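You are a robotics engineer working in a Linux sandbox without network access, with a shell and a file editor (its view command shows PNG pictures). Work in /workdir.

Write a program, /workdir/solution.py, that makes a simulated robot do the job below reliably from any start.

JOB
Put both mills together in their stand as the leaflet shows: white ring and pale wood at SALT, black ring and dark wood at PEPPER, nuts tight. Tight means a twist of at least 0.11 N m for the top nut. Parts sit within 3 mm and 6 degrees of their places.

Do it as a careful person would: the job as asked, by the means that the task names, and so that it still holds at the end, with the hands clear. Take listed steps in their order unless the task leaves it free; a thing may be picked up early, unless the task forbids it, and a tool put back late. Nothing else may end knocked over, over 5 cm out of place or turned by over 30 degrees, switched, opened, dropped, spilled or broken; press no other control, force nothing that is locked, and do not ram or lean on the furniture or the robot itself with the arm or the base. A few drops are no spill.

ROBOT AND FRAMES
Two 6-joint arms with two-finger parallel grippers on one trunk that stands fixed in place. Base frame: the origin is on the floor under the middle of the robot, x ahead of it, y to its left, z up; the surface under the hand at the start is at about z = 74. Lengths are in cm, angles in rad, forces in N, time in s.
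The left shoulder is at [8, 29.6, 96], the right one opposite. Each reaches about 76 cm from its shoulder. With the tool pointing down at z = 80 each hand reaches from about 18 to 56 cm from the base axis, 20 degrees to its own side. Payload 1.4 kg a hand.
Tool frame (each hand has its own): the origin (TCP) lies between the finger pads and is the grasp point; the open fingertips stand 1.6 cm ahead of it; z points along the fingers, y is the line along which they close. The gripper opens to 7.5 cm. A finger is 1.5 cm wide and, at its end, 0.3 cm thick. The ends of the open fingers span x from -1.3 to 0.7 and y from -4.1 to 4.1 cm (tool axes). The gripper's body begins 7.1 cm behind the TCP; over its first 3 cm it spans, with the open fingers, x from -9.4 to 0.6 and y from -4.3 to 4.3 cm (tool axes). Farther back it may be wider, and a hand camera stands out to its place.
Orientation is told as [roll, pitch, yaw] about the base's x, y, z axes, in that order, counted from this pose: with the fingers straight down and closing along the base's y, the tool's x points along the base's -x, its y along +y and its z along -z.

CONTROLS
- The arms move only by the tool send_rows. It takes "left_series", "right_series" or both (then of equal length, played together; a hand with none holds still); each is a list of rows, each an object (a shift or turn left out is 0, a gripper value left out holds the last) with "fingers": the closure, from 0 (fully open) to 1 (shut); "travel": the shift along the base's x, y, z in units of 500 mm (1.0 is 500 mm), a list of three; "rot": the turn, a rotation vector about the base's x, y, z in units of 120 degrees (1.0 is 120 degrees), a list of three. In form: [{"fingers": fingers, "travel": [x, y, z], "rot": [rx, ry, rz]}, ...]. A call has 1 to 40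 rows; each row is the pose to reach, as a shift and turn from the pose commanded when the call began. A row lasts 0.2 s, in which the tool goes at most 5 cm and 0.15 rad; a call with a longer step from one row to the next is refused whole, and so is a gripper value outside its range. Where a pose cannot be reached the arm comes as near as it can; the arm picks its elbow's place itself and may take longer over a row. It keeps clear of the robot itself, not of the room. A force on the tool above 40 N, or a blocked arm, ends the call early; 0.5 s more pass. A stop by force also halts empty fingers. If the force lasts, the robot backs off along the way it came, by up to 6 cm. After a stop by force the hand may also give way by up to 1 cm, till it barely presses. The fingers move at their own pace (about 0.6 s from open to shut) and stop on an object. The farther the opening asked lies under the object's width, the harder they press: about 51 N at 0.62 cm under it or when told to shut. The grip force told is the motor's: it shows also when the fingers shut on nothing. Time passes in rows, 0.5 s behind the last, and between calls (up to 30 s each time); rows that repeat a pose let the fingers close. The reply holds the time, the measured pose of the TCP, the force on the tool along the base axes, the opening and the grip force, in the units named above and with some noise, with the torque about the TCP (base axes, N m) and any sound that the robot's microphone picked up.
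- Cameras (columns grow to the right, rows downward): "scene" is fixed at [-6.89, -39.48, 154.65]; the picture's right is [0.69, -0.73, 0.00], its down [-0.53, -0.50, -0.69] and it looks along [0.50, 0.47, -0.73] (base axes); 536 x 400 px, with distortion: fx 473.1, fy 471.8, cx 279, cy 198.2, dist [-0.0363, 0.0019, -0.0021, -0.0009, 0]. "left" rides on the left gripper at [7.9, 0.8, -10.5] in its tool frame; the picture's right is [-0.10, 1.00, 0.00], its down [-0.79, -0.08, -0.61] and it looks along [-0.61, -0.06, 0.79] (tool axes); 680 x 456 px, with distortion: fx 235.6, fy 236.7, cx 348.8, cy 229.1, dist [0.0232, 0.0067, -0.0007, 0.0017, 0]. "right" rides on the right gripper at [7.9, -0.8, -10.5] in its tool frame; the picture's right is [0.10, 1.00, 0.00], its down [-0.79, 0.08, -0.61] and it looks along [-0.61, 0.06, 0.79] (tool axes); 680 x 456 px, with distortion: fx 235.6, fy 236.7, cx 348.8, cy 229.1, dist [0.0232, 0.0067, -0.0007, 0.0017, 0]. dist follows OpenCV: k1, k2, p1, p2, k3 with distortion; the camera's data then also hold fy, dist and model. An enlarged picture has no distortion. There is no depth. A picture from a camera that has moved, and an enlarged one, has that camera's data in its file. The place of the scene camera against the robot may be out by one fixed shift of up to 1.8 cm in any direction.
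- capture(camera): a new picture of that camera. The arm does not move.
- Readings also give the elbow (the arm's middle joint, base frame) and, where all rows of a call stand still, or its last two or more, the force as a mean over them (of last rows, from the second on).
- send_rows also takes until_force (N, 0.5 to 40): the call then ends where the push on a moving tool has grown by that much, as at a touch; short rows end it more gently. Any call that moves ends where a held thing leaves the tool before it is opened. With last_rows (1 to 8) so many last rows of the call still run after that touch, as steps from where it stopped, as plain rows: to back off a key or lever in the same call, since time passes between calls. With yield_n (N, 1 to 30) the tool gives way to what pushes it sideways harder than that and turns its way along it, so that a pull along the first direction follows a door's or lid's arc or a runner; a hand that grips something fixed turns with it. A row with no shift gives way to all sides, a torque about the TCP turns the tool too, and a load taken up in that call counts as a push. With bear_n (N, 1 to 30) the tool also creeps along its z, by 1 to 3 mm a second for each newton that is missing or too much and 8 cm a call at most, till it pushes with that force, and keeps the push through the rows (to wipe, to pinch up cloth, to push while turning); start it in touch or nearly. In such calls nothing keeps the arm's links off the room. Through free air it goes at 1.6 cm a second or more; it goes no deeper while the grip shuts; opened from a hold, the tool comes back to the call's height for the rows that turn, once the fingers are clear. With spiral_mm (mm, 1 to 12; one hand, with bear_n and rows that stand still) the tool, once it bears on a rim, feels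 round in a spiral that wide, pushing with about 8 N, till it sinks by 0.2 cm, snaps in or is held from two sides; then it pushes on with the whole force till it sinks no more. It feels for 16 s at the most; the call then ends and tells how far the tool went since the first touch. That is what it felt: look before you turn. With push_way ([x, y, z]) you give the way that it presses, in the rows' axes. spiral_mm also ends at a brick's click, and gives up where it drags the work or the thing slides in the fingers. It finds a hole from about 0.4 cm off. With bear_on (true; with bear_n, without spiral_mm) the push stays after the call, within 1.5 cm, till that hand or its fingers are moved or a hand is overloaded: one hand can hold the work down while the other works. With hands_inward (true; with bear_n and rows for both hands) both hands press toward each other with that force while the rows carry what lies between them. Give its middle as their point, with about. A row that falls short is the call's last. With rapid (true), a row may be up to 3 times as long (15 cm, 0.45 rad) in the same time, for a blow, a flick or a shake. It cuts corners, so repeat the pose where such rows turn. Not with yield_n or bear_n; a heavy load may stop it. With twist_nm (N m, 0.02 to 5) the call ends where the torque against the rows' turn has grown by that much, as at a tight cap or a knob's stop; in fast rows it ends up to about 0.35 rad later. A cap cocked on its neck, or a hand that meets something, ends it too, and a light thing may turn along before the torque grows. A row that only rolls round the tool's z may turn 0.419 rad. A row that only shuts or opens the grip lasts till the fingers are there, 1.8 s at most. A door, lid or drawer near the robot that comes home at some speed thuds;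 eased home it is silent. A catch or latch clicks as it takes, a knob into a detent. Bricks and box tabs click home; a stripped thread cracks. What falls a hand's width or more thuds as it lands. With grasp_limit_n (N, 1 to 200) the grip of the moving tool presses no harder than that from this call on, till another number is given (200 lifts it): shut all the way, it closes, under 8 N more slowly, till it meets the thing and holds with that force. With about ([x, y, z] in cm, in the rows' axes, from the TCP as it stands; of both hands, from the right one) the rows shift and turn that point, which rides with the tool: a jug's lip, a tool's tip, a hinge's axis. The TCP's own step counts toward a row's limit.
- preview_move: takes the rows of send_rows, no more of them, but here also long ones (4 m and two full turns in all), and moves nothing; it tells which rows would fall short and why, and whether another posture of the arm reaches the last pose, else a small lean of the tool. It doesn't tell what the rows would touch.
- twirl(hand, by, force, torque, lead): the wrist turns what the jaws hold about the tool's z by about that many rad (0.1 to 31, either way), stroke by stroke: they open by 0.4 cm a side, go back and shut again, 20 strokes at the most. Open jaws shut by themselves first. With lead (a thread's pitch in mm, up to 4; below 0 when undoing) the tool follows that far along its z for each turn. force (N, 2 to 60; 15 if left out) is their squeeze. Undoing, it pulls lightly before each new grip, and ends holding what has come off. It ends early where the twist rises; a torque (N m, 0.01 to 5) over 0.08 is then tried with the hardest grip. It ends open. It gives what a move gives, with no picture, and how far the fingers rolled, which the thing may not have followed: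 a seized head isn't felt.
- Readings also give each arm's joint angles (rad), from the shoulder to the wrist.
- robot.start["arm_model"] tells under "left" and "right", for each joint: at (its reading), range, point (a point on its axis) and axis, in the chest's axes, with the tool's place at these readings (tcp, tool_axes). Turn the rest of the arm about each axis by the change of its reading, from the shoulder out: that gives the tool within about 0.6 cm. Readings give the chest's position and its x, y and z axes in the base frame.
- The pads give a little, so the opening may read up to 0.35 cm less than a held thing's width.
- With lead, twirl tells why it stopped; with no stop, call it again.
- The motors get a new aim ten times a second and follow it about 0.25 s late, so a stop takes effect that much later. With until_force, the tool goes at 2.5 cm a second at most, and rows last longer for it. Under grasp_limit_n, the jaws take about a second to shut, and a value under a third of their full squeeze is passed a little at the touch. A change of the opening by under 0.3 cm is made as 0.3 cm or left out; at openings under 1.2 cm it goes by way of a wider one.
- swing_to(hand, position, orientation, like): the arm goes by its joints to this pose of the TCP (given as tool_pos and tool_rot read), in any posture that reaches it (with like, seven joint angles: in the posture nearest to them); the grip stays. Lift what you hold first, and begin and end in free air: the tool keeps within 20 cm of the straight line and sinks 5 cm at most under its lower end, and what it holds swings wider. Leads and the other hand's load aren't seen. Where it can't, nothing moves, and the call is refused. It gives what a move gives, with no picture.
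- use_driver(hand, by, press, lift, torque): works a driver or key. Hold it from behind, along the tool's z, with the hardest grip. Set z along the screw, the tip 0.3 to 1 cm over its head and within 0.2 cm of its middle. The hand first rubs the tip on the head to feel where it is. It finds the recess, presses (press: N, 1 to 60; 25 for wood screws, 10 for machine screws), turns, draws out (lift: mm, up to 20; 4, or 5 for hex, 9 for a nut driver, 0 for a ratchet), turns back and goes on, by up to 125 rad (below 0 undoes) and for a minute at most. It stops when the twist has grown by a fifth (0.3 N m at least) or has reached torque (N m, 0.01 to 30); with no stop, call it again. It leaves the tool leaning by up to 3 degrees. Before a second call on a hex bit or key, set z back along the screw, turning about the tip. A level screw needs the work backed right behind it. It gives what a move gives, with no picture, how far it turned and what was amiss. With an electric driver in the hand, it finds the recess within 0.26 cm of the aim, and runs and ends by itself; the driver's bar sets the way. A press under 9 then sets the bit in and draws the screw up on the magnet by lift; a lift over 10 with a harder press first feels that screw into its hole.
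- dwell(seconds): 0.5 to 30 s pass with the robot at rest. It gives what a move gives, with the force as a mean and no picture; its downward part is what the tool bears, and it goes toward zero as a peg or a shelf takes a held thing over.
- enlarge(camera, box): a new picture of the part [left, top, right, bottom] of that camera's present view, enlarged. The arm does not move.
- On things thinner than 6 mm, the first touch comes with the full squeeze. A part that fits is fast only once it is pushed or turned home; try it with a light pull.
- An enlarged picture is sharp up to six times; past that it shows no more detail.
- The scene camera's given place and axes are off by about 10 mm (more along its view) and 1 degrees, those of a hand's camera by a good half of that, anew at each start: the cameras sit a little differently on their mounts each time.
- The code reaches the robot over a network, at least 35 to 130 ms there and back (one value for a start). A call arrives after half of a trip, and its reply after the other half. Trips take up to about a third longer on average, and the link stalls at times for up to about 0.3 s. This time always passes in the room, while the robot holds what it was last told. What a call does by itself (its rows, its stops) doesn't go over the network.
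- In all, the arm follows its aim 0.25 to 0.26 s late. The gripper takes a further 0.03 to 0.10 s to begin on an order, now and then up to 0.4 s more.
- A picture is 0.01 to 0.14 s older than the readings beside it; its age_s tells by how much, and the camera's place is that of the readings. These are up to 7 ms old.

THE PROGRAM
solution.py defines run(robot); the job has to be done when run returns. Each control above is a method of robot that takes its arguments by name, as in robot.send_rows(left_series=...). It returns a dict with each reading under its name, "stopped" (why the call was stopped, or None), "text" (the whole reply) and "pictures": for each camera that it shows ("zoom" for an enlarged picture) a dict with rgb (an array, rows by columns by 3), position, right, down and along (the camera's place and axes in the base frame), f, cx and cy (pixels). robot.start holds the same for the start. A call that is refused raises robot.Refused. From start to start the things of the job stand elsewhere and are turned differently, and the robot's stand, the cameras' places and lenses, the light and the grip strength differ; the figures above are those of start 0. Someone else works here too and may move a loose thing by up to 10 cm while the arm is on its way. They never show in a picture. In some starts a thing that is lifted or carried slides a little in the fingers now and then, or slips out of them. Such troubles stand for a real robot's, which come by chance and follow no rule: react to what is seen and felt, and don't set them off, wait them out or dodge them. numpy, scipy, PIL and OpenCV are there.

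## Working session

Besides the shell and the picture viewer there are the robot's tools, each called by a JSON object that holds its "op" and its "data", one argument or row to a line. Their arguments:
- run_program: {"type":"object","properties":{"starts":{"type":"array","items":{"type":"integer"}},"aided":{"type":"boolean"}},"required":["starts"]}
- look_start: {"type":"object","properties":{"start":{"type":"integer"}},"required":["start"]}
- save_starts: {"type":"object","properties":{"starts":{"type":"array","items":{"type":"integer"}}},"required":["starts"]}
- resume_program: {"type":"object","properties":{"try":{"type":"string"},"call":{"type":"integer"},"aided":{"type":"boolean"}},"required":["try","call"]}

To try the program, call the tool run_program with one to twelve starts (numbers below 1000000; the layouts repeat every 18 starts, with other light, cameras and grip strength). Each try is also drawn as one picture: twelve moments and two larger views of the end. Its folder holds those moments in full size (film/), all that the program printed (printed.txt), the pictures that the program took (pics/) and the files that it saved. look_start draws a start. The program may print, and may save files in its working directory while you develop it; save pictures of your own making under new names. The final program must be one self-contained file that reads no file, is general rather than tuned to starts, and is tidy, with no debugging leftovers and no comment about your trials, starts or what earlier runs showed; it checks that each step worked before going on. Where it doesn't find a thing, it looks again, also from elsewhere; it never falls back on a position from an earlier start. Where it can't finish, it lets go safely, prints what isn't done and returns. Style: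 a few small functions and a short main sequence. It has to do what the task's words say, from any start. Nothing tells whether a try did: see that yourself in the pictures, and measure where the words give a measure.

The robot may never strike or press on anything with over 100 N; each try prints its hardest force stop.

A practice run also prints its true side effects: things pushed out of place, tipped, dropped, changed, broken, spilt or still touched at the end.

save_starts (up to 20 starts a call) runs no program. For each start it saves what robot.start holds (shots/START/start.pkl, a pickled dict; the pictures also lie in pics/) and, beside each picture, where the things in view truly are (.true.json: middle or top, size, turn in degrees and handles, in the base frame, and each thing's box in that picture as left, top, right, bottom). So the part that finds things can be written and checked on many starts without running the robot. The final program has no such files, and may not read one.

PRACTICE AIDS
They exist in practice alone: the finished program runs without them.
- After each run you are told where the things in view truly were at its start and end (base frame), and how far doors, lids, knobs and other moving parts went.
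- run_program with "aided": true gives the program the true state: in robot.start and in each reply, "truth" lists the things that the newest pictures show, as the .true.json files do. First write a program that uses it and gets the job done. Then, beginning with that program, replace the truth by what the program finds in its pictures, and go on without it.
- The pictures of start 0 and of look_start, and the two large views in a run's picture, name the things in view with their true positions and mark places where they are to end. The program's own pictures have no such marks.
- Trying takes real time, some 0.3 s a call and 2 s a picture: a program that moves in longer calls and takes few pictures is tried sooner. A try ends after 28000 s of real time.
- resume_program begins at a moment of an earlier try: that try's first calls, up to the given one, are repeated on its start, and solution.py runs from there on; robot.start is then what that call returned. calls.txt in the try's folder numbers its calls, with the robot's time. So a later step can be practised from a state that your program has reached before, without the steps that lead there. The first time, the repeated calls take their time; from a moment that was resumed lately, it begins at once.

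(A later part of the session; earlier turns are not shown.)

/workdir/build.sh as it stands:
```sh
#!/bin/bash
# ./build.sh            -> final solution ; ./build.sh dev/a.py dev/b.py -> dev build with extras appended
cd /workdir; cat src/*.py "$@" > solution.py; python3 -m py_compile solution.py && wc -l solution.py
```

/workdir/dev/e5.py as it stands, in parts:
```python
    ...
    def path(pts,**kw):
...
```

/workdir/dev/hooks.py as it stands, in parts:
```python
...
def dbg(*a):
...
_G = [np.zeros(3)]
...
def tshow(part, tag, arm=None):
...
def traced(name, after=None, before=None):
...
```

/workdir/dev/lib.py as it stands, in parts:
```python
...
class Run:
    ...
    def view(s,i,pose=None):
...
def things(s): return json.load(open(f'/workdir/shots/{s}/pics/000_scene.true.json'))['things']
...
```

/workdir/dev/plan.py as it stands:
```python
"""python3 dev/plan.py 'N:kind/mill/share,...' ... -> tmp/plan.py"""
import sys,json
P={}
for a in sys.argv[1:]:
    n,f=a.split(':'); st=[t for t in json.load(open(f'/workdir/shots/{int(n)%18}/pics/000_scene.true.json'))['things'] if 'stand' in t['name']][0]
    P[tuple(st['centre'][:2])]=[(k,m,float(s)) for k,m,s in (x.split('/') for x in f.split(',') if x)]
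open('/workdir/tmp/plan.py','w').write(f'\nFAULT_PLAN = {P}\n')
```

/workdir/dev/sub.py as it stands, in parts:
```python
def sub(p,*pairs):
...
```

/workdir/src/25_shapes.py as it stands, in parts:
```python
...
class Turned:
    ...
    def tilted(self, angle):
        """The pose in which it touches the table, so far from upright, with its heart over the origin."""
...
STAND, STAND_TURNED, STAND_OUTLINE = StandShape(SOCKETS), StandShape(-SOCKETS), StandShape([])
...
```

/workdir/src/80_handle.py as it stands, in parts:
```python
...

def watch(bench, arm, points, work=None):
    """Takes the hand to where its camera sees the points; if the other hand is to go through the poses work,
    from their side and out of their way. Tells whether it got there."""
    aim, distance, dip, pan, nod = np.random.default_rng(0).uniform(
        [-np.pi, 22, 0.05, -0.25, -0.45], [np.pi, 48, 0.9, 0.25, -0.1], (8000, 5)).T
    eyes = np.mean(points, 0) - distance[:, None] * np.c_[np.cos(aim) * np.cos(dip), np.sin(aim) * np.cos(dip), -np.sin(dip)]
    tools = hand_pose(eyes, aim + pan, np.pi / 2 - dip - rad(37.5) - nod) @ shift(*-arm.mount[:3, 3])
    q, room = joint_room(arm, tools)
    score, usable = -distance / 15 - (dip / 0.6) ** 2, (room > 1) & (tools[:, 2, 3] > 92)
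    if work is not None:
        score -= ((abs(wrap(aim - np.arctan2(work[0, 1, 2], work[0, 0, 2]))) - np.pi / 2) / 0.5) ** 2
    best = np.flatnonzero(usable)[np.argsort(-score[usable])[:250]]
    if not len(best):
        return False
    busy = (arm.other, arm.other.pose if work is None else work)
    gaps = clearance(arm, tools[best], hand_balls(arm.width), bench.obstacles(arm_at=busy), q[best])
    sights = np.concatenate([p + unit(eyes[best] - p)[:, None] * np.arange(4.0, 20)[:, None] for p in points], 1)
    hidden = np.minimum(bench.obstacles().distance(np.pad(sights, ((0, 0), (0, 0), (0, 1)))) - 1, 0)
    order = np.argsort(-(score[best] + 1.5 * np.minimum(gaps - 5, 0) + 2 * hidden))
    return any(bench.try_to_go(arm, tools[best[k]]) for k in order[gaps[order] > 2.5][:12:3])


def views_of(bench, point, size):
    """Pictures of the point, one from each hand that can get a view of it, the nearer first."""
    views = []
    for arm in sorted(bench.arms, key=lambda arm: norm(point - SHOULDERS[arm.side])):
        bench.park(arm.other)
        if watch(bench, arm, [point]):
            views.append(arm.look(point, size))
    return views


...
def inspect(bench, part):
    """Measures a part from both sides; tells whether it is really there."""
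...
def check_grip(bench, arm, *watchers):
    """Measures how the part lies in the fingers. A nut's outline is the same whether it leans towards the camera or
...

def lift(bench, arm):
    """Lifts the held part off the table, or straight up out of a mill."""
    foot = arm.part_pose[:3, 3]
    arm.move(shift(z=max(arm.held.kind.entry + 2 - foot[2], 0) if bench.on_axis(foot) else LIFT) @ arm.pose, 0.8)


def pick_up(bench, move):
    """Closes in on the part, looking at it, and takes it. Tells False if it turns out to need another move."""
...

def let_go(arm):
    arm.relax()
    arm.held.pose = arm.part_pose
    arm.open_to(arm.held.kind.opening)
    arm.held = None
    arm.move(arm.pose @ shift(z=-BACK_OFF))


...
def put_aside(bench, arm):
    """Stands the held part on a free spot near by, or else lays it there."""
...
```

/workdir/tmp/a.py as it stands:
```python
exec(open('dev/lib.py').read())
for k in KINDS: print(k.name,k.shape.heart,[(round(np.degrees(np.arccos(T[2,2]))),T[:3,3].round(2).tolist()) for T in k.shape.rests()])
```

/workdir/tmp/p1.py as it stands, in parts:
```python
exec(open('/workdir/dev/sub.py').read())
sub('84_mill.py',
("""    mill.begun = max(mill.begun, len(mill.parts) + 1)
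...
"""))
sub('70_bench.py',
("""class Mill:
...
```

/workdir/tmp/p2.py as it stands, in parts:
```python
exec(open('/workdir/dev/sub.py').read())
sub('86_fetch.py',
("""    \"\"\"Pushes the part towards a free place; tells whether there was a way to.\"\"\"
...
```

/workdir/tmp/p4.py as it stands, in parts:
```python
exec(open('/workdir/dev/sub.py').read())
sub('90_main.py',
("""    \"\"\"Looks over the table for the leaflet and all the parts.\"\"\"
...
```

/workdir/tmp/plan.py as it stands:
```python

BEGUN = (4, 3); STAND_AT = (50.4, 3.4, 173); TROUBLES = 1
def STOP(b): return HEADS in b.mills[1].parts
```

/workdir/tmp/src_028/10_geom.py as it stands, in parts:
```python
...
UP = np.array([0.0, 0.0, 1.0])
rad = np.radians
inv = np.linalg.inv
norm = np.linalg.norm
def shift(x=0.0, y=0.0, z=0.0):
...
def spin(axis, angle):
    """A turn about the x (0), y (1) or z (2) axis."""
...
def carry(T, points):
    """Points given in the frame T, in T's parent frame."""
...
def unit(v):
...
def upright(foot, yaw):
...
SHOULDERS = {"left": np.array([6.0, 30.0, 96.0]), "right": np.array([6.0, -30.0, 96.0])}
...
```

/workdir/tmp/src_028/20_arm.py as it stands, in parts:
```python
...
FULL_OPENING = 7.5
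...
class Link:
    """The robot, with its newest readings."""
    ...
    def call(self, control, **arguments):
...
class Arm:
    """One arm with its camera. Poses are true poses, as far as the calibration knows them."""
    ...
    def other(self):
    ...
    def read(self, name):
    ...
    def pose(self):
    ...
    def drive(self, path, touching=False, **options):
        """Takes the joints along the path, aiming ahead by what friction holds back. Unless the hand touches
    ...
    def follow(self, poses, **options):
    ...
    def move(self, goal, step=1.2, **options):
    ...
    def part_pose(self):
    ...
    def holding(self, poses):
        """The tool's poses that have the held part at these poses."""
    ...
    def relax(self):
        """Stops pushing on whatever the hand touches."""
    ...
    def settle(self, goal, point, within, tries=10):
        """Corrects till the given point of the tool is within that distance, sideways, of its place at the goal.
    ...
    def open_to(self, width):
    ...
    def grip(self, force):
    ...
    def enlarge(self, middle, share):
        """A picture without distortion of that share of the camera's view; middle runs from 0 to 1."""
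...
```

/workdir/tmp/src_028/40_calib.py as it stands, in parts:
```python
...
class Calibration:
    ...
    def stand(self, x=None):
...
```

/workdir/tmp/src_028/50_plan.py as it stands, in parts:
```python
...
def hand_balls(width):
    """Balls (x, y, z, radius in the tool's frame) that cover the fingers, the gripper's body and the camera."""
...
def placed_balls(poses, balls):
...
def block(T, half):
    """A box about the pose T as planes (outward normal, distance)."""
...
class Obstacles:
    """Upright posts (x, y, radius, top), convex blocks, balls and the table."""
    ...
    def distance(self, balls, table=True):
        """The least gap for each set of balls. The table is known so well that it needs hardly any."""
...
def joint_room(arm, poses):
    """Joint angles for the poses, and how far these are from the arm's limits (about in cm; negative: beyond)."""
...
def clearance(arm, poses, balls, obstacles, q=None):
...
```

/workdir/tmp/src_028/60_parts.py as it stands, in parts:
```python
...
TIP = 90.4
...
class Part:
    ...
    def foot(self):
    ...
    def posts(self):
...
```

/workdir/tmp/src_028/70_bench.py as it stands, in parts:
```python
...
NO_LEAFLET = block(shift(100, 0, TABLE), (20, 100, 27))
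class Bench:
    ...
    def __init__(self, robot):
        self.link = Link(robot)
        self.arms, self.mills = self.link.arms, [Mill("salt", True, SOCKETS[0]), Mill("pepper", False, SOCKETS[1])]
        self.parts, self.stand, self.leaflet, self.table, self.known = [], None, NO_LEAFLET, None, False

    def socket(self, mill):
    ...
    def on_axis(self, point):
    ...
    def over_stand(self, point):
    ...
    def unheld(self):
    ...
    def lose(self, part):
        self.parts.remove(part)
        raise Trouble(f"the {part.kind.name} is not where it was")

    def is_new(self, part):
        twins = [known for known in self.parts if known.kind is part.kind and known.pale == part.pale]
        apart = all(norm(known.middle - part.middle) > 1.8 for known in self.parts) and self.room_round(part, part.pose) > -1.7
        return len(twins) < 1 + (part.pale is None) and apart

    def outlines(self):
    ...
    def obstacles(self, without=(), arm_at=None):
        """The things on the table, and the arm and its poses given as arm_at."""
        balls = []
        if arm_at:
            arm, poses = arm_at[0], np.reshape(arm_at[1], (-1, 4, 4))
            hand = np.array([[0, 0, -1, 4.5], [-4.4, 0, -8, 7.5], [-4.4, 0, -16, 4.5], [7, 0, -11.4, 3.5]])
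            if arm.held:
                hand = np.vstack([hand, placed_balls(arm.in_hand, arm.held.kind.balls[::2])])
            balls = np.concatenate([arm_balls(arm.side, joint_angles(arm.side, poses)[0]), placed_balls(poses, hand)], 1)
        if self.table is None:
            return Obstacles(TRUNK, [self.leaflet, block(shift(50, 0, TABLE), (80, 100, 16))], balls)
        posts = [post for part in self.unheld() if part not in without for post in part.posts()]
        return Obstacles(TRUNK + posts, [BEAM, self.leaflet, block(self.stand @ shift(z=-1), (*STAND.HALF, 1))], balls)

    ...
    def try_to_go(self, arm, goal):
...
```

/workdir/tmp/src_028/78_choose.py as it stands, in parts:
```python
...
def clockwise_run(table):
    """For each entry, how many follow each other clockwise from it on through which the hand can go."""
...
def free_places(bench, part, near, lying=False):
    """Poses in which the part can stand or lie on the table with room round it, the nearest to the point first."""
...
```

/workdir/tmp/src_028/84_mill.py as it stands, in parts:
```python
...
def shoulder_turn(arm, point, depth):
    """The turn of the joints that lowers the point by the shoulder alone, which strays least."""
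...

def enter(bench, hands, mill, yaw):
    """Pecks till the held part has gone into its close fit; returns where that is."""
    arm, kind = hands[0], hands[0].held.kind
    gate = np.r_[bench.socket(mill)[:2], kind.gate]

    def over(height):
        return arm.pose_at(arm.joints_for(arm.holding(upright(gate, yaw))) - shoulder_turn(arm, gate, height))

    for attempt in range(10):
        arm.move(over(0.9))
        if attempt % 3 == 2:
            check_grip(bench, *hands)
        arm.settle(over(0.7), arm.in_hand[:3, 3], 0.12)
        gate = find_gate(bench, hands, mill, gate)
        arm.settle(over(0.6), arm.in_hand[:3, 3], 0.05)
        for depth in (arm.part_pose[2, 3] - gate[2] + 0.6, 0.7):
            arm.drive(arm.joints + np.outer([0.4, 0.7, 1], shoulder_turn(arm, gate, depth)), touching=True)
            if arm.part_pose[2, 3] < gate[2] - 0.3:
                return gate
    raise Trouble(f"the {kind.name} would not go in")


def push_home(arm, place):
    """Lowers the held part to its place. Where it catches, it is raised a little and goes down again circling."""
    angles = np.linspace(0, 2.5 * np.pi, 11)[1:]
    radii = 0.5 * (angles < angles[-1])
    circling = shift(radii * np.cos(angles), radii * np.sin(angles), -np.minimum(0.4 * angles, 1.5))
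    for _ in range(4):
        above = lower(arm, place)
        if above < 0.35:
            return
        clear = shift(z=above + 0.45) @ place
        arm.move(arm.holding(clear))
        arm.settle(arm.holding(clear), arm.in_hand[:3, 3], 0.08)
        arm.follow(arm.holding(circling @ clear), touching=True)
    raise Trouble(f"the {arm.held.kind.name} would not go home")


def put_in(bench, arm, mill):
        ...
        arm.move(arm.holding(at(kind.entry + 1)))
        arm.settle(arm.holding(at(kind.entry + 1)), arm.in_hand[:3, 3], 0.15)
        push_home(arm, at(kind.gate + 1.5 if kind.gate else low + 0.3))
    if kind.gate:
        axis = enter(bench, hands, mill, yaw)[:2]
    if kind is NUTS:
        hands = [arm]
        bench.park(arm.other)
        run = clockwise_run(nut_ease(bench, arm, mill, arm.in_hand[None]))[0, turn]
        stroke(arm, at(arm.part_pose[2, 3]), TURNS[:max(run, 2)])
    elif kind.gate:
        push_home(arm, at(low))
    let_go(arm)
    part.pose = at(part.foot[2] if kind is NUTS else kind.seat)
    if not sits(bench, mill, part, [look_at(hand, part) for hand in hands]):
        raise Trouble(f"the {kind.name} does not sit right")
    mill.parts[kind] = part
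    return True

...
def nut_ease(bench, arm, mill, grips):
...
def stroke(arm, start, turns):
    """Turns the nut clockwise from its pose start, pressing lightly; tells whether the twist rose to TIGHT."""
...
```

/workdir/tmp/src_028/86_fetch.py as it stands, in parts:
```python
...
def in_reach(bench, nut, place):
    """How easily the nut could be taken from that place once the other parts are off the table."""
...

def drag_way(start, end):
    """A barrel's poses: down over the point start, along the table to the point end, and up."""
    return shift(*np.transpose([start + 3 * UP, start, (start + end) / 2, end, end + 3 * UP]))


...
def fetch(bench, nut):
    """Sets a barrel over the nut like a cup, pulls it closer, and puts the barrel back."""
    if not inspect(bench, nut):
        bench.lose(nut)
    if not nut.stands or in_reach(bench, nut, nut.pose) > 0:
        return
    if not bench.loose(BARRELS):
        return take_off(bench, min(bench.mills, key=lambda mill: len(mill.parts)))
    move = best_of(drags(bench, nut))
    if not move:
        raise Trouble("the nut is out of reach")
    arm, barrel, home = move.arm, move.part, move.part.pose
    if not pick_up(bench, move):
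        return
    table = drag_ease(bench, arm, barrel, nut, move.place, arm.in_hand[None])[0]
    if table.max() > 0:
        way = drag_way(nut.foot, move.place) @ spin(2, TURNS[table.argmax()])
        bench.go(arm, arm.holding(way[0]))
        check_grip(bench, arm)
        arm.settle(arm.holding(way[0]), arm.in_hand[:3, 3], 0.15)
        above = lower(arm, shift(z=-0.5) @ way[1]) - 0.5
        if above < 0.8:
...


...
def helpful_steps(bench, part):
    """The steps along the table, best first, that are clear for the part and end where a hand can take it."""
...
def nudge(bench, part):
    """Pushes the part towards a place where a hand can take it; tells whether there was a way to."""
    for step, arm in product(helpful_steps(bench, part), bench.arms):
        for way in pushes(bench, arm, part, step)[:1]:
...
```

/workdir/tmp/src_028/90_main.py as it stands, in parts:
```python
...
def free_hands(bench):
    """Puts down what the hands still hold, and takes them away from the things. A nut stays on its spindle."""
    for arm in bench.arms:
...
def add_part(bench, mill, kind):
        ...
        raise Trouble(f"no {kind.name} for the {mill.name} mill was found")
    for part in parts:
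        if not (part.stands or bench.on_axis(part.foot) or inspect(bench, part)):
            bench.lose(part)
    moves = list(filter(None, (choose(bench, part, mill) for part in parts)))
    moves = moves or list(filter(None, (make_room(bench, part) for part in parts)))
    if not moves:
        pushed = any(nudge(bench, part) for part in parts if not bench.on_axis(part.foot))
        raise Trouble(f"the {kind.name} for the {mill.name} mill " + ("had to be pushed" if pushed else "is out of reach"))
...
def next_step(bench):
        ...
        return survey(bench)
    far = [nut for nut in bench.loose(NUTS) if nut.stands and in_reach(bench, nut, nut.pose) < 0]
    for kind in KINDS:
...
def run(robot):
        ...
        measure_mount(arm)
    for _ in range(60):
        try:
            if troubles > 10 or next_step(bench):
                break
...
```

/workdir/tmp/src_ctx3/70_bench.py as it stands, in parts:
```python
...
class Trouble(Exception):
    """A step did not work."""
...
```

```bash
cd /workdir && awk '$1>=324 && $1<=362' runs/028_start123/calls.txt | tr '\n' ';'; echo; awk '$1>=550 && $1<=563' runs/028_start123/calls.txt | tr '\n' ';'; grep -h -A12 "  in      head" runs/024_*/log.txt | grep -E "lower|in      head" | cut -c20-170 | head -50
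cat > solution.py <<'E'
def run(robot):
    for s in ('left', 'right'):
        r = robot.capture(camera=s)
    r = robot.capture(camera='scene')
    for t in r['truth']:
        if t['centre'][2] > 80: print(t['name'], t['centre'], t.get('foot_top_z'), 'tilt', t.get('tilt'), t.get('yaw'))
    print({k: v for k, v in r.items() if k.startswith(('left_', 'right_')) and 'joint' not in k and 'elbow' not in k})
    for s in ('left', 'right'):
        robot.enlarge(camera=s, box=[200, 130, 480, 330])
E
```

```text
324 480.3 s enlarge;325 481.6 s send_rows;326 482.8 s send_rows;327 484.2 s send_rows;328 485.7 s send_rows;329 486.8 s send_rows;330 489.5 s send_rows;331 490.9 s send_rows;332 492.4 s send_rows;333 493.2 s send_rows;334 494.0 s send_rows;335 496.8 s send_rows;336 498.2 s send_rows;337 499.6 s send_rows;338 500.5 s send_rows;339 501.3 s send_rows;340 502.1 s send_rows;341 503.0 s send_rows;342 503.8 s send_rows;343 506.5 s send_rows;344 507.9 s send_rows;345 509.4 s send_rows;346 510.6 s send_rows;347 513.2 s send_rows;348 518.1 s send_rows;349 519.5 s send_rows;350 524.0 s send_rows;351 525.5 s send_rows;352 526.9 s send_rows;353 528.0 s send_rows;354 529.0 s send_rows;355 529.9 s send_rows;356 531.1 s send_rows;357 532.7 s send_rows;358 534.2 s send_rows;359 538.4 s send_rows;360 542.3 s send_rows;361 542.5 s enlarge;362 542.6 s enlarge;
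550 875.9 s enlarge;551 877.2 s send_rows;552 878.0 s send_rows;553 878.8 s send_rows;554 879.7 s send_rows;555 880.9 s send_rows;556 882.4 s send_rows;557 883.8 s send_rows;558 885.2 s send_rows;559 886.3 s send_rows;560 887.1 s send_rows;561 888.4 s send_rows;562 890.0 s send_rows;563 890.1 s enlarge;  in      head foot [44.57  6.18 89.91] ax [0.1 0.4] | err [-0.01  0.16  0.01] z 89.9 tilt 0 yaw -162.0 | w 5.03 F [-1 -2  0]
   lower 4 above 0.03 off [0.01 0.1 ]
  in      head foot [56.09  6.38 89.77] ax [ 1.  -0.5] | err [ 0.04 -0.06 -0.13] z 89.8 tilt 1 yaw -127.0 | w 5.07 F [-3  1  0]
   lower 4 above -0.04 off [ 0.26 -0.03]
  in      head foot [57.81 11.85 90.06] ax [ 0.4 -0.4] | err [ 0.05  0.16 -0.04] z 90.1 tilt 1 yaw 158.0 | w 5.12 F [-2  0 -1]
   lower 4 above 0.01 off [ 0.14 -0.01]
  in      head foot [57.83  0.21 89.57] ax [ 1.  -0.7] | err [ 0.09  0.12 -0.03] z 89.6 tilt 1 yaw 168.0 | w 5.04 F [-6  4 -2]
   lower 3 above -0.04 off [-0.01  0.04]
  in      head foot [51.55  4.52 89.93] ax [0.3 0.1] | err [ 0.02 -0.04  0.03] z 89.9 tilt 0 yaw -72.0 | w 5.09 F [0 0 0]
   lower 4 above 0.04 off [ 0.19 -0.06]
  in      head foot [40.1   7.05 89.73] ax [ 0.6 -0.6] | err [-0.02  0.07  0.03] z 89.7 tilt 1 yaw -68.0 | w 5.09 F [-2  2 -1]
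   lower 4 above -0.00 off [ 0.13 -0.12]
  in      head foot [50.    5.86 89.92] ax [-0.1 -0.6] | err [ 0.05  0.01 -0.08] z 90.0 tilt 1 yaw 90.0 | w 5.12 F [0 0 0]
   lower 4 above -0.08 off [ 0.02 -0.08]
  in      head foot [58.75 -1.81 89.63] ax [ 0.3 -0.2] | err [ 0.12 -0.04 -0.17] z 89.8 tilt 0 yaw 132.0 | w 5.06 F [-7  5 -1]
   lower 2 above 4.18 off [ 0.69 -0.44]
   lower 3 above -0.04 off [ 0.09 -0.05]
  in      head foot [51.09 17.89 89.78] ax [0.4 0. ] | err [ 0.01 -0.05 -0.02] z 89.8 tilt 0 yaw 118.0 | w 5.02 F [-1  0 -1]
   lower 4 above -0.02 off [ 0.07 -0.  ]
  in      head foot [51.26  6.14 89.67] ax [ 0.8 -0.5] | err [-0.01 -0.02 -0.03] z 89.7 tilt 1 yaw 26.0 | w 5.1 F [-2  2 -1]
   lower 2 above 4.29 off [ 1.16 -0.5 ]
   lower 3 above -0.04 off [ 0.02 -0.01]
  in      head foot [57.32 18.85 89.78] ax [ 0.7 -0.1] | err [ 0.02  0.08 -0.12] z 89.8 tilt 1 yaw 172.0 | w 5.12 F [-1  0  0]
   lower 4 above -0.06 off [ 0.16 -0.02]
  in      head foot [55.12  7.49 89.67] ax [ 0.9 -0.5] | err [ 0.02  0.   -0.03] z 89.7 tilt 1 yaw 30.0 | w 5.11 F [-2  1  0]
   lower 3 above 0.07 off [-0.03  0.04]
  in      head foot [ 49.32 -28.61  89.88] ax [0.8 0.2] | err [ 0.01 -0.01 -0.02] z 89.9 tilt 1 yaw -85.0 | w 5.12 F [-1  1  0]
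   lower 4 above -0.03 off [ 0.18 -0.02]
  in      head foot [ 42.65 -19.07  89.82] ax [1.2 0.4] | err [ 0.05  0.03 -0.08] z 89.8 tilt 1 yaw -55.0 | w 4.97 F [-1  0  0]
   lower 4 above -0.01 off [ 0.06 -0.06]
  in      head foot [59.75  9.83 89.73] ax [ 0.7 -0.5] | err [ 0.02  0.2  -0.07] z 89.8 tilt 1 yaw 175.0 | w 4.99 F [-5  2 -1]
   lower 2 above 4.19 off [ 1.07 -0.31]
   lower 3 above -0.04 off [ 0.17 -0.04]
  in      head foot [59.13 -1.77 89.47] ax [0.7 0. ] | err [ 0.09  0.02 -0.03] z 89.4 tilt 1 yaw -58.0 | w 5.09 F [-2 -1  0]
   lower 3 above 0.00 off [ 0.05 -0.02]
  in      head foot [56.15  2.43 89.98] ax [0.5 0.4] | err [ 0.09 -0.12 -0.02] z 90.0 tilt 1 yaw 44.0 | w 4.99 F [-1  0  2]
   lower 4 above 0.05 off [0.07 0.01]
  in      head foot [44.45  3.85 89.91] ax [ 0.6 -0.3] | err [ 0.1   0.08 -0.09] z 89.9 tilt 1 yaw -83.0 | w 4.98 F [0 0 1]
   lower 4 above -0.02 off [0.13 0.02]
  in      head foot [47.37 -2.52 89.93] ax [0.3 0.1] | err [ 0.05  0.08 -0.07] z 90.0 tilt 0 yaw 143.0 | w 4.99 F [-1 -1  1]
   lower 4 above -0.00 off [ 0.04 -0.02]
  in      head foot [58.86 -3.9  89.85] ax [ 0.  -0.6] | err [ 0.03 -0.03 -0.15] z 89.9 tilt 1 yaw 123.0 | w 5.04 F [-6  3  0]
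   lower 4 above -0.10 off [ 0.04 -0.09]
  in      head foot [43.11 -7.62 89.98] ax [0.4 0.3] | err [ 0.07 -0.09 -0.02] z 90.0 tilt 0 yaw 26.0 | w 5.07 F [0 0 1]
   lower 4 above -0.03 off [0.15 0.05]
  in      head foot [54.71 -6.57 89.58] ax [ 0.6 -0.6] | err [-0.02  0.03 -0.02] z 89.6 tilt 1 yaw 11.0 | w 5.09 F [-5  3 -1]
   lower 3 above 4.24 off [ 0.77 -0.56]
   lower 2 above 0.04 off [-0.02  0.04]
```

```bash
cd /workdir && tail -45 runs/023_*/solution.py; cat runs/023_*/printed.txt | cut -c1-170 | head -40
```

```text
            print(f"Looking again: {trouble}.")
            bench.known, troubles = False, troubles + 1
    try:
        free_hands(bench)
    except (Trouble, robot.Refused) as trouble:
        print(f"The hands are not clear: {trouble}.")
    for mill in bench.mills:
        lacking = [kind.name for kind in KINDS if kind not in mill.parts] + ["tightening"] * (not mill.tight)
        print(f"The {mill.name} mill " + (f"lacks: {', '.join(lacking)}." if lacking else "is together and tight."))

ERR=[-1.24062, 0.35549, 0.1534, 0.00122, -0.00826, 0.00075, 0.00551, 0.00125, 0.00054, -0.04019, -0.01932, -0.06692, -0.00619, -0.00121, -0.00582, -0.01313, -0.03221, 0.01613, -0.03837, 0.00148, -0.0104, -0.00028]

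# ======================= dev: ways past the head's catch
def run(robot):
    class R:
        start = dict(robot.start)
    R.start['pictures'] = {s: dict(position=[0, 0, 0], right=[1, 0, 0], down=[0, 1, 0], along=[0, 0, 1]) for s in SHOULDERS}
    link = Link(R); link.robot = robot
    arm = link.arms[0]; arm.errors = np.array(ERR)
    gate = np.array([44.45, 3.97])
    arm.in_hand = inv(arm.pose) @ shift(44.45, 4.05, 89.7) @ spin(1, rad(0.7)) @ spin(0, rad(0.4))
    def at(z, dx=0, dy=0, yaw=0): return shift(gate[0] + dx, gate[1] + dy, z) @ spin(2, yaw)
    def back():
        arm.move(arm.holding(at(89.85)), 0.5); arm.settle(arm.holding(at(89.75)), arm.in_hand[:3, 3], 0.08)
    def plain(): arm.move(arm.holding(at(arm.part_pose[2, 3] - 1.5)), 0.5, touching=True)
    def shoulder(): arm.drive(arm.joints + np.outer([0.4, 0.7, 1], shoulder_turn(arm, at(0)[:3, 3], 1.5)), touching=True)
    def twist():
        z = arm.part_pose[2, 3]; k = np.linspace(0, 1, 9)[1:]
        arm.follow(arm.holding(np.array([at(z - 1.5 * s, yaw=rad(12) * np.sin(2 * np.pi * s)) for s in k])), touching=True)
    def circle():
        z = arm.part_pose[2, 3]; k = np.linspace(0, 1, 11)[1:]
        arm.follow(arm.holding(np.array([at(z - min(1.5, 3 * s), 0.5 * np.cos(2.5 * np.pi * s) * (s < 1), 0.5 * np.sin(2.5 * np.pi * s) * (s < 1)) for s in k])), touching=True)
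    def inward():
        d = unit((SHOULDERS['left'][:2] - gate)); z = arm.part_pose[2, 3]
        arm.follow(arm.holding(np.array([at(z - 1.5 * s, *(0.7 * d * s)) for s in (0.33, 0.66, 1)])), touching=True)
    def outward():
        d = -unit((SHOULDERS['left'][:2] - gate)); z = arm.part_pose[2, 3]
        arm.follow(arm.holding(np.array([at(z - 1.5 * s, *(0.7 * d * s)) for s in (0.33, 0.66, 1)])), touching=True)
    res = {}
    for n in range(6):
        for f in (plain, shoulder, twist, circle, inward, outward):
            p0 = arm.part_pose[:3, 3] - at(0)[:3, 3]; f(); P = arm.part_pose
            res.setdefault(f.__name__, []).append(f"{P[2, 3]:.1f}({p0[0]:.2f},{p0[1]:.2f})")
            back()
    for k, v in res.items(): print(k, *v)
plain 89.3(0.00,0.08) 88.7(0.01,-0.07) 88.5(-0.03,0.04) 89.2(-0.04,-0.04) 89.2(0.03,-0.01) 89.2(0.06,0.01)
shoulder 88.6(-0.01,0.04) 88.6(-0.06,0.05) 89.2(-0.04,-0.03) 89.3(-0.07,-0.01) 88.7(-0.05,0.04) 89.2(-0.01,0.03)
twist 88.6(-0.02,-0.02) 88.0(-0.05,0.02) 88.2(-0.02,0.03) 89.3(0.01,-0.03) 88.2(-0.02,0.04) 88.2(-0.04,0.04)
circle 88.2(0.01,-0.03) 88.2(0.01,0.02) 88.4(0.01,-0.04) 88.3(0.04,0.04) 88.3(0.03,-0.04) 88.1(-0.01,-0.01)
inward 88.6(-0.01,-0.01) 89.0(0.01,-0.02) 88.5(-0.03,-0.05) 88.7(-0.04,0.05) 88.7(0.01,0.00) 88.6(0.01,0.00)
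outward 89.3(0.04,0.01) 89.3(0.02,0.04) 89.3(0.01,0.04) 89.3(-0.00,0.01) 89.2(0.05,-0.04) 89.2(-0.00,-0.00)
```

```bash
cd /workdir && cat > dev/e_catch.py <<'E'

# ======================= dev: ways past the head's catch
def run(robot):
    class R:
        start = dict(robot.start)
    R.start['pictures'] = {s: dict(position=[0, 0, 0], right=[1, 0, 0], down=[0, 1, 0], along=[0, 0, 1]) for s in SHOULDERS}
    link = Link(R); link.robot = robot
    arm = max(link.arms, key=lambda a: a.read('gripper_force'))
    def truth(tag):
        T = link.call('capture', camera=arm.other.side)['truth']
        near = [t for t in T if t['centre'][2] > 80 and t['centre'][0] > 52]
        print(tag, *[f"{t['name'][5:8]} {t['centre']} t{t['tilt']}" for t in near], np.round(arm.read('ft_force')).astype(int))
        return next(t for t in near if 'head' in t['name'])
    t = truth('start ' + arm.side)
    link.call('enlarge', camera=arm.other.side, box=[170, 60, 510, 290])
    P0 = shift(*(carry(arm.pose, np.array([[-0.2, 0, 0.4]]))[0] - 2.3 * UP)); arm.in_hand = inv(arm.pose) @ P0
    z0 = t['centre'][2] - 2.2
    def at(dz, dx=0, dy=0, yaw=0, a=0, b=0): return shift(dx, dy, dz) @ P0 @ spin(2, yaw) @ spin(0, a) @ spin(1, b)
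    def back():
        arm.move(arm.holding(at(0.1)), 0.5); arm.settle(arm.holding(at(0)), arm.in_hand[:3, 3], 0.08)
    def go(rows): arm.follow(arm.holding(np.array(rows)), touching=True)
    k = np.linspace(0, 1, 11)[1:]; d = unit(SHOULDERS[arm.side][:2] - P0[:2, 3]); e = np.array([-d[1], d[0]])
    def circ(r, depth): go([at(-min(depth, 3 * s), r * np.cos(2.5 * np.pi * s) * (s < 1), r * np.sin(2.5 * np.pi * s) * (s < 1)) for s in k])
    def line(v): go([at(-1.5 * s, *(v * s)) for s in (0.33, 0.66, 1)])
    def circle(): circ(0.5, 1.5)
    def wide(): circ(1.0, 1.5)
    def light(): go([at(-min(0.8, 4 * s), 0.7 * np.cos(4.5 * np.pi * s) * (s < 1), 0.7 * np.sin(4.5 * np.pi * s) * (s < 1)) for s in np.linspace(0, 1, 21)[1:]])
    def twist(): go([at(-1.5 * s, yaw=rad(12) * np.sin(2 * np.pi * s)) for s in k])
    def wobble(): go([at(-min(1.2, 4 * s), a=0.06 * np.cos(4.5 * np.pi * s) * (s < 1), b=0.06 * np.sin(4.5 * np.pi * s) * (s < 1)) for s in np.linspace(0, 1, 17)[1:]])
    def inward(): line(0.7 * d)
    def inward2(): line(1.4 * d)
    def left(): line(0.7 * e + 0.4 * d)
    def right(): line(-0.7 * e + 0.4 * d)
    res = {}
    for n in range(4):
        for f in (circle, wide, light, twist, wobble, inward, inward2, left, right):
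            f(); res.setdefault(f.__name__, []).append(f"{arm.part_pose[2, 3] - P0[2, 3] + z0:.1f}")
            if n == 0 and f in (circle, inward): truth(f.__name__)
            back()
        truth('back')
    for name, v in res.items(): print(name, *v)
E
./build.sh dev/e_catch.py
```

```text
2214 solution.py
```

{"op": "resume_program", "data": {
  "try": "028_start123",
  "call": 342,
  "aided": true
}}

```text
start 123: the program ran to its end; ended at 667 s after 116 calls; force stops 0; side effects: mills salt head is still touched; picture: runs/031_start123/film.png
truly, at the start (base frame, cm): mill stand middle [50.4, 3.4, 75.0], turned 173.0 degrees; mill spindle middle [52.6, 25.2, 81.6], turned -103.0 degrees; grinding ring middle [42.9, -12.4, 74.8], turned 152.0 degrees; mill barrel middle [66.9, 21.1, 78.9], turned -99.0 degrees; mill head middle [64.1, -8.3, 76.2], turned 73.0 degrees; mill spindle middle [42.1, -29.1, 81.6], turned -22.0 degrees; grinding ring middle [29.7, 10.6, 74.8], turned 125.0 degrees; mill barrel middle [71.5, -33.6, 78.9], turned -92.0 degrees; mill head middle [49.8, 17.7, 76.2], turned -55.0 degrees; top nut middle [67.7, 41.3, 74.9], turned 159.0 degrees; top nut middle [52.0, -13.9, 74.9], turned -89.0 degrees
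truly, at the end (base frame, cm): mill stand middle [50.4, 3.4, 75.0], turned 173.0 degrees; mill spindle middle [56.1, 2.2, 82.8], turned -97.0 degrees; mill barrel middle [56.0, 2.3, 80.9], turned -161.0 degrees; mill head middle [56.0, 2.3, 91.9], turned 45.0 degrees; mill spindle middle [44.6, 3.5, 82.8], turned 84.0 degrees; mill barrel middle [44.8, 3.5, 80.9], turned -41.0 degrees; mill head middle [49.8, 17.7, 76.2], turned -55.0 degrees; top nut middle [67.7, 41.3, 74.9], turned 159.0 degrees; top nut middle [52.0, -13.9, 74.9], turned -89.0 degrees; mills leaflet middle [85.6, 12.4, 87.3], turned -90.0 degrees
start right spi [56.1, 2.2, 82.8] t0 bar [56.2, 2.3, 80.9] t0 hea [56.1, 2.2, 91.8] t1  le [85.6, 12.4, 87.3] t0 [ 3  3 -1]
circle spi [56.1, 2.1, 82.8] t0 bar [56.1, 2.3, 80.9] t0 hea [56.0, 2.1, 90.2] t1  le [85.6, 12.4, 87.3] t0 [6 4 0]
inward spi [55.8, 2.1, 82.8] t2 bar [55.9, 2.2, 81.0] t2 hea [55.5, 2.0, 90.5] t1  le [85.6, 12.4, 87.3] t0 [4 2 0]
back spi [56.1, 2.2, 82.8] t0 bar [56.1, 2.3, 80.9] t0 hea [56.1, 2.4, 91.9] t1  le [85.6, 12.4, 87.3] t0 [5 3 0]
back spi [56.1, 2.2, 82.8] t0 bar [56.0, 2.3, 80.9] t0 hea [56.0, 2.4, 91.8] t1  le [85.6, 12.4, 87.3] t0 [3 4 0]
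back spi [56.1, 2.1, 82.8] t0 bar [56.0, 2.3, 80.9] t0 hea [56.1, 2.3, 92.2] t1  le [85.6, 12.4, 87.3] t0 [1 0 1]
back spi [56.1, 2.2, 82.8] t0 bar [56.0, 2.3, 80.9] t0 hea [56.0, 2.3, 91.9] t2  le [85.6, 12.4, 87.3] t0 [-1  0 -1]
circle 88.1 89.3 89.3 89.2
wide 88.0 87.9 87.7 87.9
light 88.6 88.7 88.4 88.6
twist 87.9 89.3 87.8 87.7
wobble 88.5 88.5 88.5 88.5
inward 88.3 88.5 88.2 89.3
inward2 89.3 89.3 88.4 89.3
left 88.3 88.4 89.2 88.8
right 89.3 89.3 89.2 89.3
```

```bash
cd /workdir && python3 - <<'E'
exec(open('/workdir/dev/sub.py').read())
sub('84_mill.py',
('''    angles = np.linspace(0, 2.5 * np.pi, 11)[1:]
    radii = 0.5 * (angles < angles[-1])
    circling = shift(radii * np.cos(angles), radii * np.sin(angles), -np.minimum(0.4 * angles, 1.5))
''','''    angles = np.linspace(0, 4.5 * np.pi, 21)[1:]
    radii = 0.8 * (angles < angles[-1])
    circling = shift(radii * np.cos(angles), radii * np.sin(angles), -np.minimum(0.28 * angles, 1.0))
'''),
('''def enter(bench, hands, mill, yaw):
''','''def peck(arm, gate):
    """Lowers the held part onto the gate, then presses a little harder; tells whether it has sunk in."""
    for depth in (arm.part_pose[2, 3] - gate[2] + 0.6, 0.7):
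        arm.drive(arm.joints + np.outer([0.4, 0.7, 1], shoulder_turn(arm, gate, depth)), touching=True)
        if arm.part_pose[2, 3] < gate[2] - 0.3:
            return True
    return False


def is_on_tip(bench, hands, gate):
    """Whether the held nut is seen to have sunk over the spindle, and not just to have given way in the fingers."""
    check_grip(bench, *hands)
    off = hands[0].part_pose[:3, 3] - gate
    return off[2] < -0.2 and norm(off[:2]) < 0.5


def enter(bench, hands, mill, yaw):
'''),
('''        for depth in (arm.part_pose[2, 3] - gate[2] + 0.6, 0.7):
            arm.drive(arm.joints + np.outer([0.4, 0.7, 1], shoulder_turn(arm, gate, depth)), touching=True)
            if arm.part_pose[2, 3] < gate[2] - 0.3:
                return gate
    raise''','''        if peck(arm, gate) and (kind is not NUTS or is_on_tip(bench, hands, gate)):
            return gate
    raise'''),
('''        run = clockwise_run(nut_ease(bench, arm, mill, arm.in_hand[None]))[0, turn]
        stroke(''','''        run = clockwise_run(nut_ease(bench, arm, mill, arm.in_hand[None]))[0, turn]
        arm.held = None  # once turned, it holds on to the spindle
        stroke('''),
('''    let_go(arm)
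    part.pose = at(''','''    let_go(arm, part)
    part.pose = at('''))
sub('80_handle.py',
('''def let_go(arm):
    arm.relax()
    arm.held.pose = arm.part_pose
    arm.open_to(arm.held.kind.opening)
''','''def let_go(arm, part):
    arm.relax()
    part.pose = arm.part_pose
    arm.open_to(part.kind.opening)
'''),
('            let_go(arm)\n','            let_go(arm, part)\n'),
('''def watch(bench, arm, points, work=None):
    """Takes the hand to where its camera sees the points; if the other hand is to go through the poses work,
    from their side and out of their way. Tells whether it got there."""''',
'''def watch(bench, arm, points, work=None, earlier=()):
    """Takes the hand to where its camera sees the points, best from another side than the earlier views; if the other
    hand is to go through the poses work, from their side and out of their way. Tells whether it got there."""'''),
('''    if work is not None:
        score -=''','''    for view in earlier:
        score -= 2.5 * np.cos(aim - np.arctan2(*(points[0] - view.eye)[1::-1])) ** 2
    if work is not None:
        score -='''),
('if watch(bench, arm, [point]):','if watch(bench, arm, [point], earlier=views):'))
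sub('70_bench.py',
('''        self.parts, self.stand, self.leaflet, self.table, self.known = [], None, NO_LEAFLET, None, False
''','''        self.parts, self.misses, self.stand, self.leaflet, self.table, self.known = [], [], None, NO_LEAFLET, None, False
'''),
('''        self.parts.remove(part)
        raise Trouble(f"the {part.kind.name} is not where it was")
''','''        self.parts.remove(part)
        self.misses.append(part.heart)
        raise Trouble(f"the {part.kind.name} is not where it was")

    def is_elusive(self, part):
        """Whether it has been lost from sight more than once at the place where it is."""
        return sum(norm(spot - part.heart) < 2 for spot in self.misses) > 1
'''),
('''        """The things on the table, and the arm and its poses given as arm_at."""''',
 '''        """The things on the table, and the arm and its poses given as arm_at. The stand is taken to be a little lower
        than it is, as its top is known well and small parts may lie on it."""'''),
('block(self.stand @ shift(z=-1), (*STAND.HALF, 1))]','block(self.stand @ shift(z=-1.3), (*STAND.HALF, 1))]'))
sub('86_fetch.py',
('''def drag_way(''','''def is_far(bench, nut):
    reach = min(norm((nut.foot - shoulder)[:2]) for shoulder in SHOULDERS.values())
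    return nut.stands and reach > 64 and not bench.over_stand(nut.foot) and in_reach(bench, nut, nut.pose) < 0


def drag_way('''),
('if not nut.stands or in_reach(bench, nut, nut.pose) > 0:','if not is_far(bench, nut):'))
sub('90_main.py',
('''    """Puts down what the hands still hold, and takes them away from the things. A nut stays on its spindle."""''',
 '''    """Puts down what the hands still hold, and takes them away from the things."""'''),
('''            foot = arm.part_pose[:3, 3]
            if not (arm.held.kind is NUTS and bench.on_axis(foot) and foot[2] < TIP - 0.1):
                lift(bench, arm)
                put_aside(bench, arm)
''','''            lift(bench, arm)
            put_aside(bench, arm)
'''),
('''    for part in parts:
        if not (part.stands or bench.on_axis(part.foot) or inspect(bench, part)):
            bench.lose(part)
''','''    for part in parts:
        if bench.is_elusive(part) and nudge(bench, part):
            raise Trouble(f"the {kind.name} had to be pushed into better view")
        if not (part.stands or bench.on_axis(part.foot) or inspect(bench, part)):
            bench.lose(part)
'''),
('pushed = any(nudge(bench, part) for part in parts if not bench.on_axis(part.foot))','pushed = any(nudge(bench, part) for part in parts)'),
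('if nut.stands and in_reach(bench, nut, nut.pose) < 0]','if is_far(bench, nut)]'),
('range(60)','range(80)'),('troubles > 10','troubles > 15'))
sub('86_fetch.py',
('''    for step, arm in product(helpful_steps(bench, part), bench.arms):''','''    for step, arm in product([] if bench.on_axis(part.foot) else helpful_steps(bench, part), bench.arms):'''))
E
python3 - <<'E'
import re,glob,numpy as np
offs=[]
for f in glob.glob('/workdir/runs/02[0124]_*/log.txt'):
    g=None
    for l in open(f):
        m=re.search(r' gate \[([^\]]*)\]',l)
        if m: g=np.array(m[1].split(),float)
        m=re.search(r'in      nut foot \[([^\]]*)\]',l)
        if m: o=np.array(m[1].split(),float)-g; offs.append((np.hypot(*o[:2]),o[2]))
offs=np.array(offs); print(len(offs), np.sort(offs[:,0])[-12:].round(2), np.sort(offs[:,1])[-12:].round(2))
E
```

```text
66 [0.1  0.11 0.11 0.11 0.12 0.12 0.13 0.13 0.13 0.13 0.16 0.17] [-0.41 -0.41 -0.4  -0.4  -0.39 -0.39 -0.38 -0.36 -0.35 -0.34 -0.32 -0.31]
```

```bash
cd /workdir && cat > dev/faults.py <<'E'

# ======================= dev: lets parts fall on purpose to practise the recovery
PLAN = FAULT_PLAN
MAX_TROUBLE[0] = 9
_F = dict(todo=None, armed=None, miss=0)
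def toss(bench, arm, mode):
    rng = np.random.default_rng(int(bench.stand[0, 3] * 1000)); n = 6000; part = arm.held; S = part.kind.shape
    lo, hi = dict(flip=(125, 180), side=(65, 110), stand=(0, 3), standside=(60, 100), edge=(45, 150))[mode]
    if mode.startswith('stand'): xy = rng.uniform([-10, -4], [10, 4], (n, 2)); xy = carry(bench.stand, np.c_[xy, np.zeros(n)])[:, :2]
    elif mode == 'edge': xy = np.c_[rng.uniform(-10, 10, n), rng.choice([-1, 1], n) * (5.2 + S.radius * rng.uniform(.3, 1.0, n))]; xy = carry(bench.stand, np.c_[xy, np.zeros(n)])[:, :2]
    else: xy = free_places(bench, part, bench.stand[:3, 3])[:25][:, :2, 3]; xy = xy[rng.integers(len(xy), size=n)]
    z = rng.uniform(0.6, 12, n) + (2 if mode not in ('flip', 'side') else 0); tilts = rad(rng.uniform(lo, hi, n))
    P = np.array([upright(np.r_[p, h], a) @ S.tilted(t) @ spin(2, b) for p, h, a, t, b in zip(xy, z, rng.uniform(0, 6.3, n), tilts, rng.uniform(0, 6.3, n))])
    T = arm.holding(P); q, room = joint_room(arm, T); ok = room > 0.5
    P, T, z, q = P[ok], T[ok], z[ok], q[ok]
    ok = (clearance(arm, T, hand_balls(part.kind.opening), bench.obstacles(), q) > 0.9) & (bench.obstacles().distance(placed_balls(P, part.kind.balls * [1, 1, 1, .0]), table=False) > (0.7 if mode == 'stand' else S.radius * .9))
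    ok &= Obstacles([p for o in bench.unheld() for p in o.posts()], [], []).distance(placed_balls(P, part.kind.balls), table=False) > .5
    ok &= np.min([norm(P[:, :2, 3] - bench.socket(m)[:2], axis=1) for m in bench.mills], 0) > 3.4
    for k in np.flatnonzero(ok)[np.argsort(z[ok])][:15]:
        if bench.try_to_go(arm, T[k]):
            dbg('TEXT DROP', mode, part.kind.name, 'from', arm.part_pose[:3, 3], 'tilt', np.degrees(np.arccos(arm.part_pose[2, 2])).round())
            arm.open_to(part.kind.opening); arm.link.call('dwell', seconds=1.5); arm.held = None
            arm.move(arm.pose @ shift(z=-3)); raise Trouble('dropped on purpose')
    dbg('TEXT no way to drop', mode)
_put = put_in
def put_in(bench, arm, mill):
    if _F['todo'] is None:
        key = min(PLAN, key=lambda k: norm(np.array(k) - (bench.stand[:2, 3] - _G[0][:2])))
        _F['todo'] = list(PLAN[key]); dbg('FAULTS', _F['todo'])
    for f in _F['todo']:
        if f[0] == arm.held.kind.name and f[1] == mill.name:
            _F['todo'].remove(f)
            if f[2] == 'miss': _F['miss'] = 2
            elif f[2].isalpha(): toss(bench, arm, f[2])
            else: _F['armed'] = (arm, float(f[2]))
            break
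    try: return _put(bench, arm, mill)
    finally: _F['armed'] = None; _F['miss'] = 0
_find_gate = find_gate
def find_gate(bench, hands, mill, gate):
    g = _find_gate(bench, hands, mill, gate)
    if _F['miss']:
        _F['miss'] -= 1; a = np.arctan2(*hands[0].pose[1::-1, 2]) + np.pi * _F['miss']; _F['true'] = g
        _F['off'] = 0.6 * np.array([np.cos(a), np.sin(a), 0]); dbg('TEXT MISS by', _F['off'])
    return g
_peck = peck
def peck(arm, gate):
    off = _F.pop('off', None)
    if off is not None: arm.settle(shift(*off) @ arm.pose, arm.in_hand[:3, 3], 0.08)
    r = _peck(arm, gate)
    if off is not None: arm.link.call('capture', camera=arm.other.side); tshow(arm.held, f'missed {r}', arm); return True
    return r
_drive = Arm.drive
def drive(self, path, touching=False, **o):
    if _F['armed'] and _F['armed'][0] is self and len(path) > 4:
        share = _F['armed'][1]; _F['armed'] = None
        _drive(self, path[:max(1, int(share * len(path)))])
        dbg('TEXT DROP', self.held.kind.name, 'from', self.part_pose[:3, 3]); self.open_to(FULL_OPENING); self.link.call('dwell', seconds=1.0); self.grip(20)
        raise Trouble('dropped on purpose')
    return _drive(self, path, touching, **o)
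Arm.drive = drive
if globals().get('NO_SCREW'):
    def screw_on(bench, mill): mill.tight = True
E
cat >> dev/hooks.py <<'E'
traced('is_on_tip', lambda r, n, b, hands, gate: dbg('   ON_TIP', r, hands[0].part_pose[:3, 3] - gate))
E
sed -i 's/(k,m,float(s))/(k,m,s)/' dev/plan.py
python3 dev/plan.py '126:ring/salt/flip,nut/salt/miss,head/pepper/edge' '127:nut/pepper/stand,head/salt/side' '128:ring/pepper/side,nut/salt/standside' '129:head/salt/edge,nut/pepper/miss,spindle/pepper/edge' '131:ring/salt/stand,barrel/pepper/edge' '132:ring/pepper/flip,nut/salt/edge' '133:spindle/salt/side,head/pepper/flip,nut/pepper/miss' '134:barrel/salt/flip,nut/salt/stand' '136:ring/salt/edge,head/salt/standside' '137:nut/pepper/stand,ring/pepper/standside' '138:head/pepper/edge,nut/pepper/edge' '141:head/salt/edge,nut/salt/miss,ring/pepper/side' && echo "NO_SCREW = True" >> tmp/plan.py && ./build.sh dev/hooks.py tmp/plan.py dev/faults.py; cat dev/fake.py | head -70
```

```text
2409 solution.py
"""Kinematic stand-in for the robot: checks that a program runs (no physics, blank pictures, all fits succeed)."""
import pickle,json,numpy as np,sys,os
from scipy.spatial.transform import Rotation as Rot
class Fake:
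    class Refused(Exception): pass
    def __init__(s,n):
        s.start=pickle.load(open(f'/workdir/shots/{n}/start.pkl','rb')); s.start['truth']=json.load(open(f'/workdir/shots/{n}/pics/000_scene.true.json'))['things']
        s.r={k:v for k,v in s.start.items() if k!='pictures'}; s.strokes=0; s.r['stopped']=None; s.r['text']=''
    def send_rows(s,left_series=None,right_series=None,**k):
        for h,rows in (('left',left_series),('right',right_series)):
            if not rows: continue
            assert len(rows)<=40
            t=np.array([[0]*3]+[r['travel'] for r in rows])*50; w=Rot.from_rotvec(np.array([[0]*3]+[r['rot'] for r in rows])*np.radians(120))
            assert np.linalg.norm(np.diff(t,axis=0),axis=1).max()<5 and (w[1:]*w[:-1].inv()).magnitude().max()<0.15
            s.r[h+'_tool_pos']=list(s.r[h+'_tool_pos']+t[-1]); s.r[h+'_tool_rot']=list((w[-1]*Rot.from_euler('xyz',s.r[h+'_tool_rot'])).as_euler('xyz'))
            if 'fingers' in rows[-1]: s.r[h+'_width']=(2.07 if abs(s.r[h+'_width']-3.6)<.01 else s.r[h+'_width']-2.4) if 'grasp_limit_n' in k else 7.5*(1-rows[-1]['fingers'])
            s.r['clock']+=0.2*len(rows)+.5
        s.strokes+='twist_nm' in k
        return dict(s.r,pictures={},stopped='the torque grew' if 'twist_nm' in k and s.strokes%4 in (0,3) else None)
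    def dwell(s,seconds): return dict(s.r,pictures={})
    def enlarge(s,camera,box):
        p=dict(s.start['pictures'][camera]); z=680/(box[2]-box[0]); p.update(f=p['f']*z,cx=(p['cx']-box[0])*z,cy=(p['cy']-box[1])*z)
        return dict(s.r,pictures={'zoom':p})
os.makedirs('/workdir/tmp/fake',exist_ok=True); os.chdir('/workdir/tmp/fake'); n=int(sys.argv[1])
g={}; exec(compile(open('/workdir/solution.py').read(),'solution.py','exec'),g); R=Fake(n)
def fit(self,view,shape,T,cov,hiders=()): self.pose,self.cov,self.quality,self.visible=T,cov*.01,.9-(.3*(np.random.rand()>.15) if shape is g['SPINDLE'].foot else 0),1.
g['_fit']=fit; g['lead']=lambda side,q,trend:0*q
st=[t for t in R.start['truth'] if 'stand' in t['name']][0]
def find_stand(b):
    return b.arms[0],g['upright']([*st['centre'][:2],76],np.radians(st['yaw']))
g['find_stand']=find_stand; g['Calibration'].solve=lambda s:None
def gather(b,views,fallen=False):
    if fallen: return
    M=pickle.load(open('/workdir/tmp/maps.pkl','rb'))
    if n in M: b.table,b.leaflet=M[n]
    else: b.table=b.table*0+1; b.leaflet=g['block'](g['shift'](200,0,74),(20,100,27)) if n!=13 else g['block'](g['upright']([73.7,-50.4,87],np.radians(-38)),(10,21.5,14))
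    for k in g['KINDS']:
        for i,t in enumerate([t for t in R.start['truth'] if k.name in t['name']]):
            P=g['upright']([*t['centre'][:2],74],np.radians(t['yaw']))
            if t['tilt']>20: P=g['upright']([*t['centre'][:2],0],np.radians(float(sys.argv[2])))@k.shape.lying()
            b.parts.append(g['Part'](k,bool(i) if k in g['COLOURED'] else None,P))
g['gather']=gather; gap=g['gap_under_nut']; g['gap_under_nut']=lambda *a:gap(*a)*0; g['leaflet_in']=lambda bare:g['NO_LEAFLET']
g['run'](R); print('clock',R.r['clock'])
```

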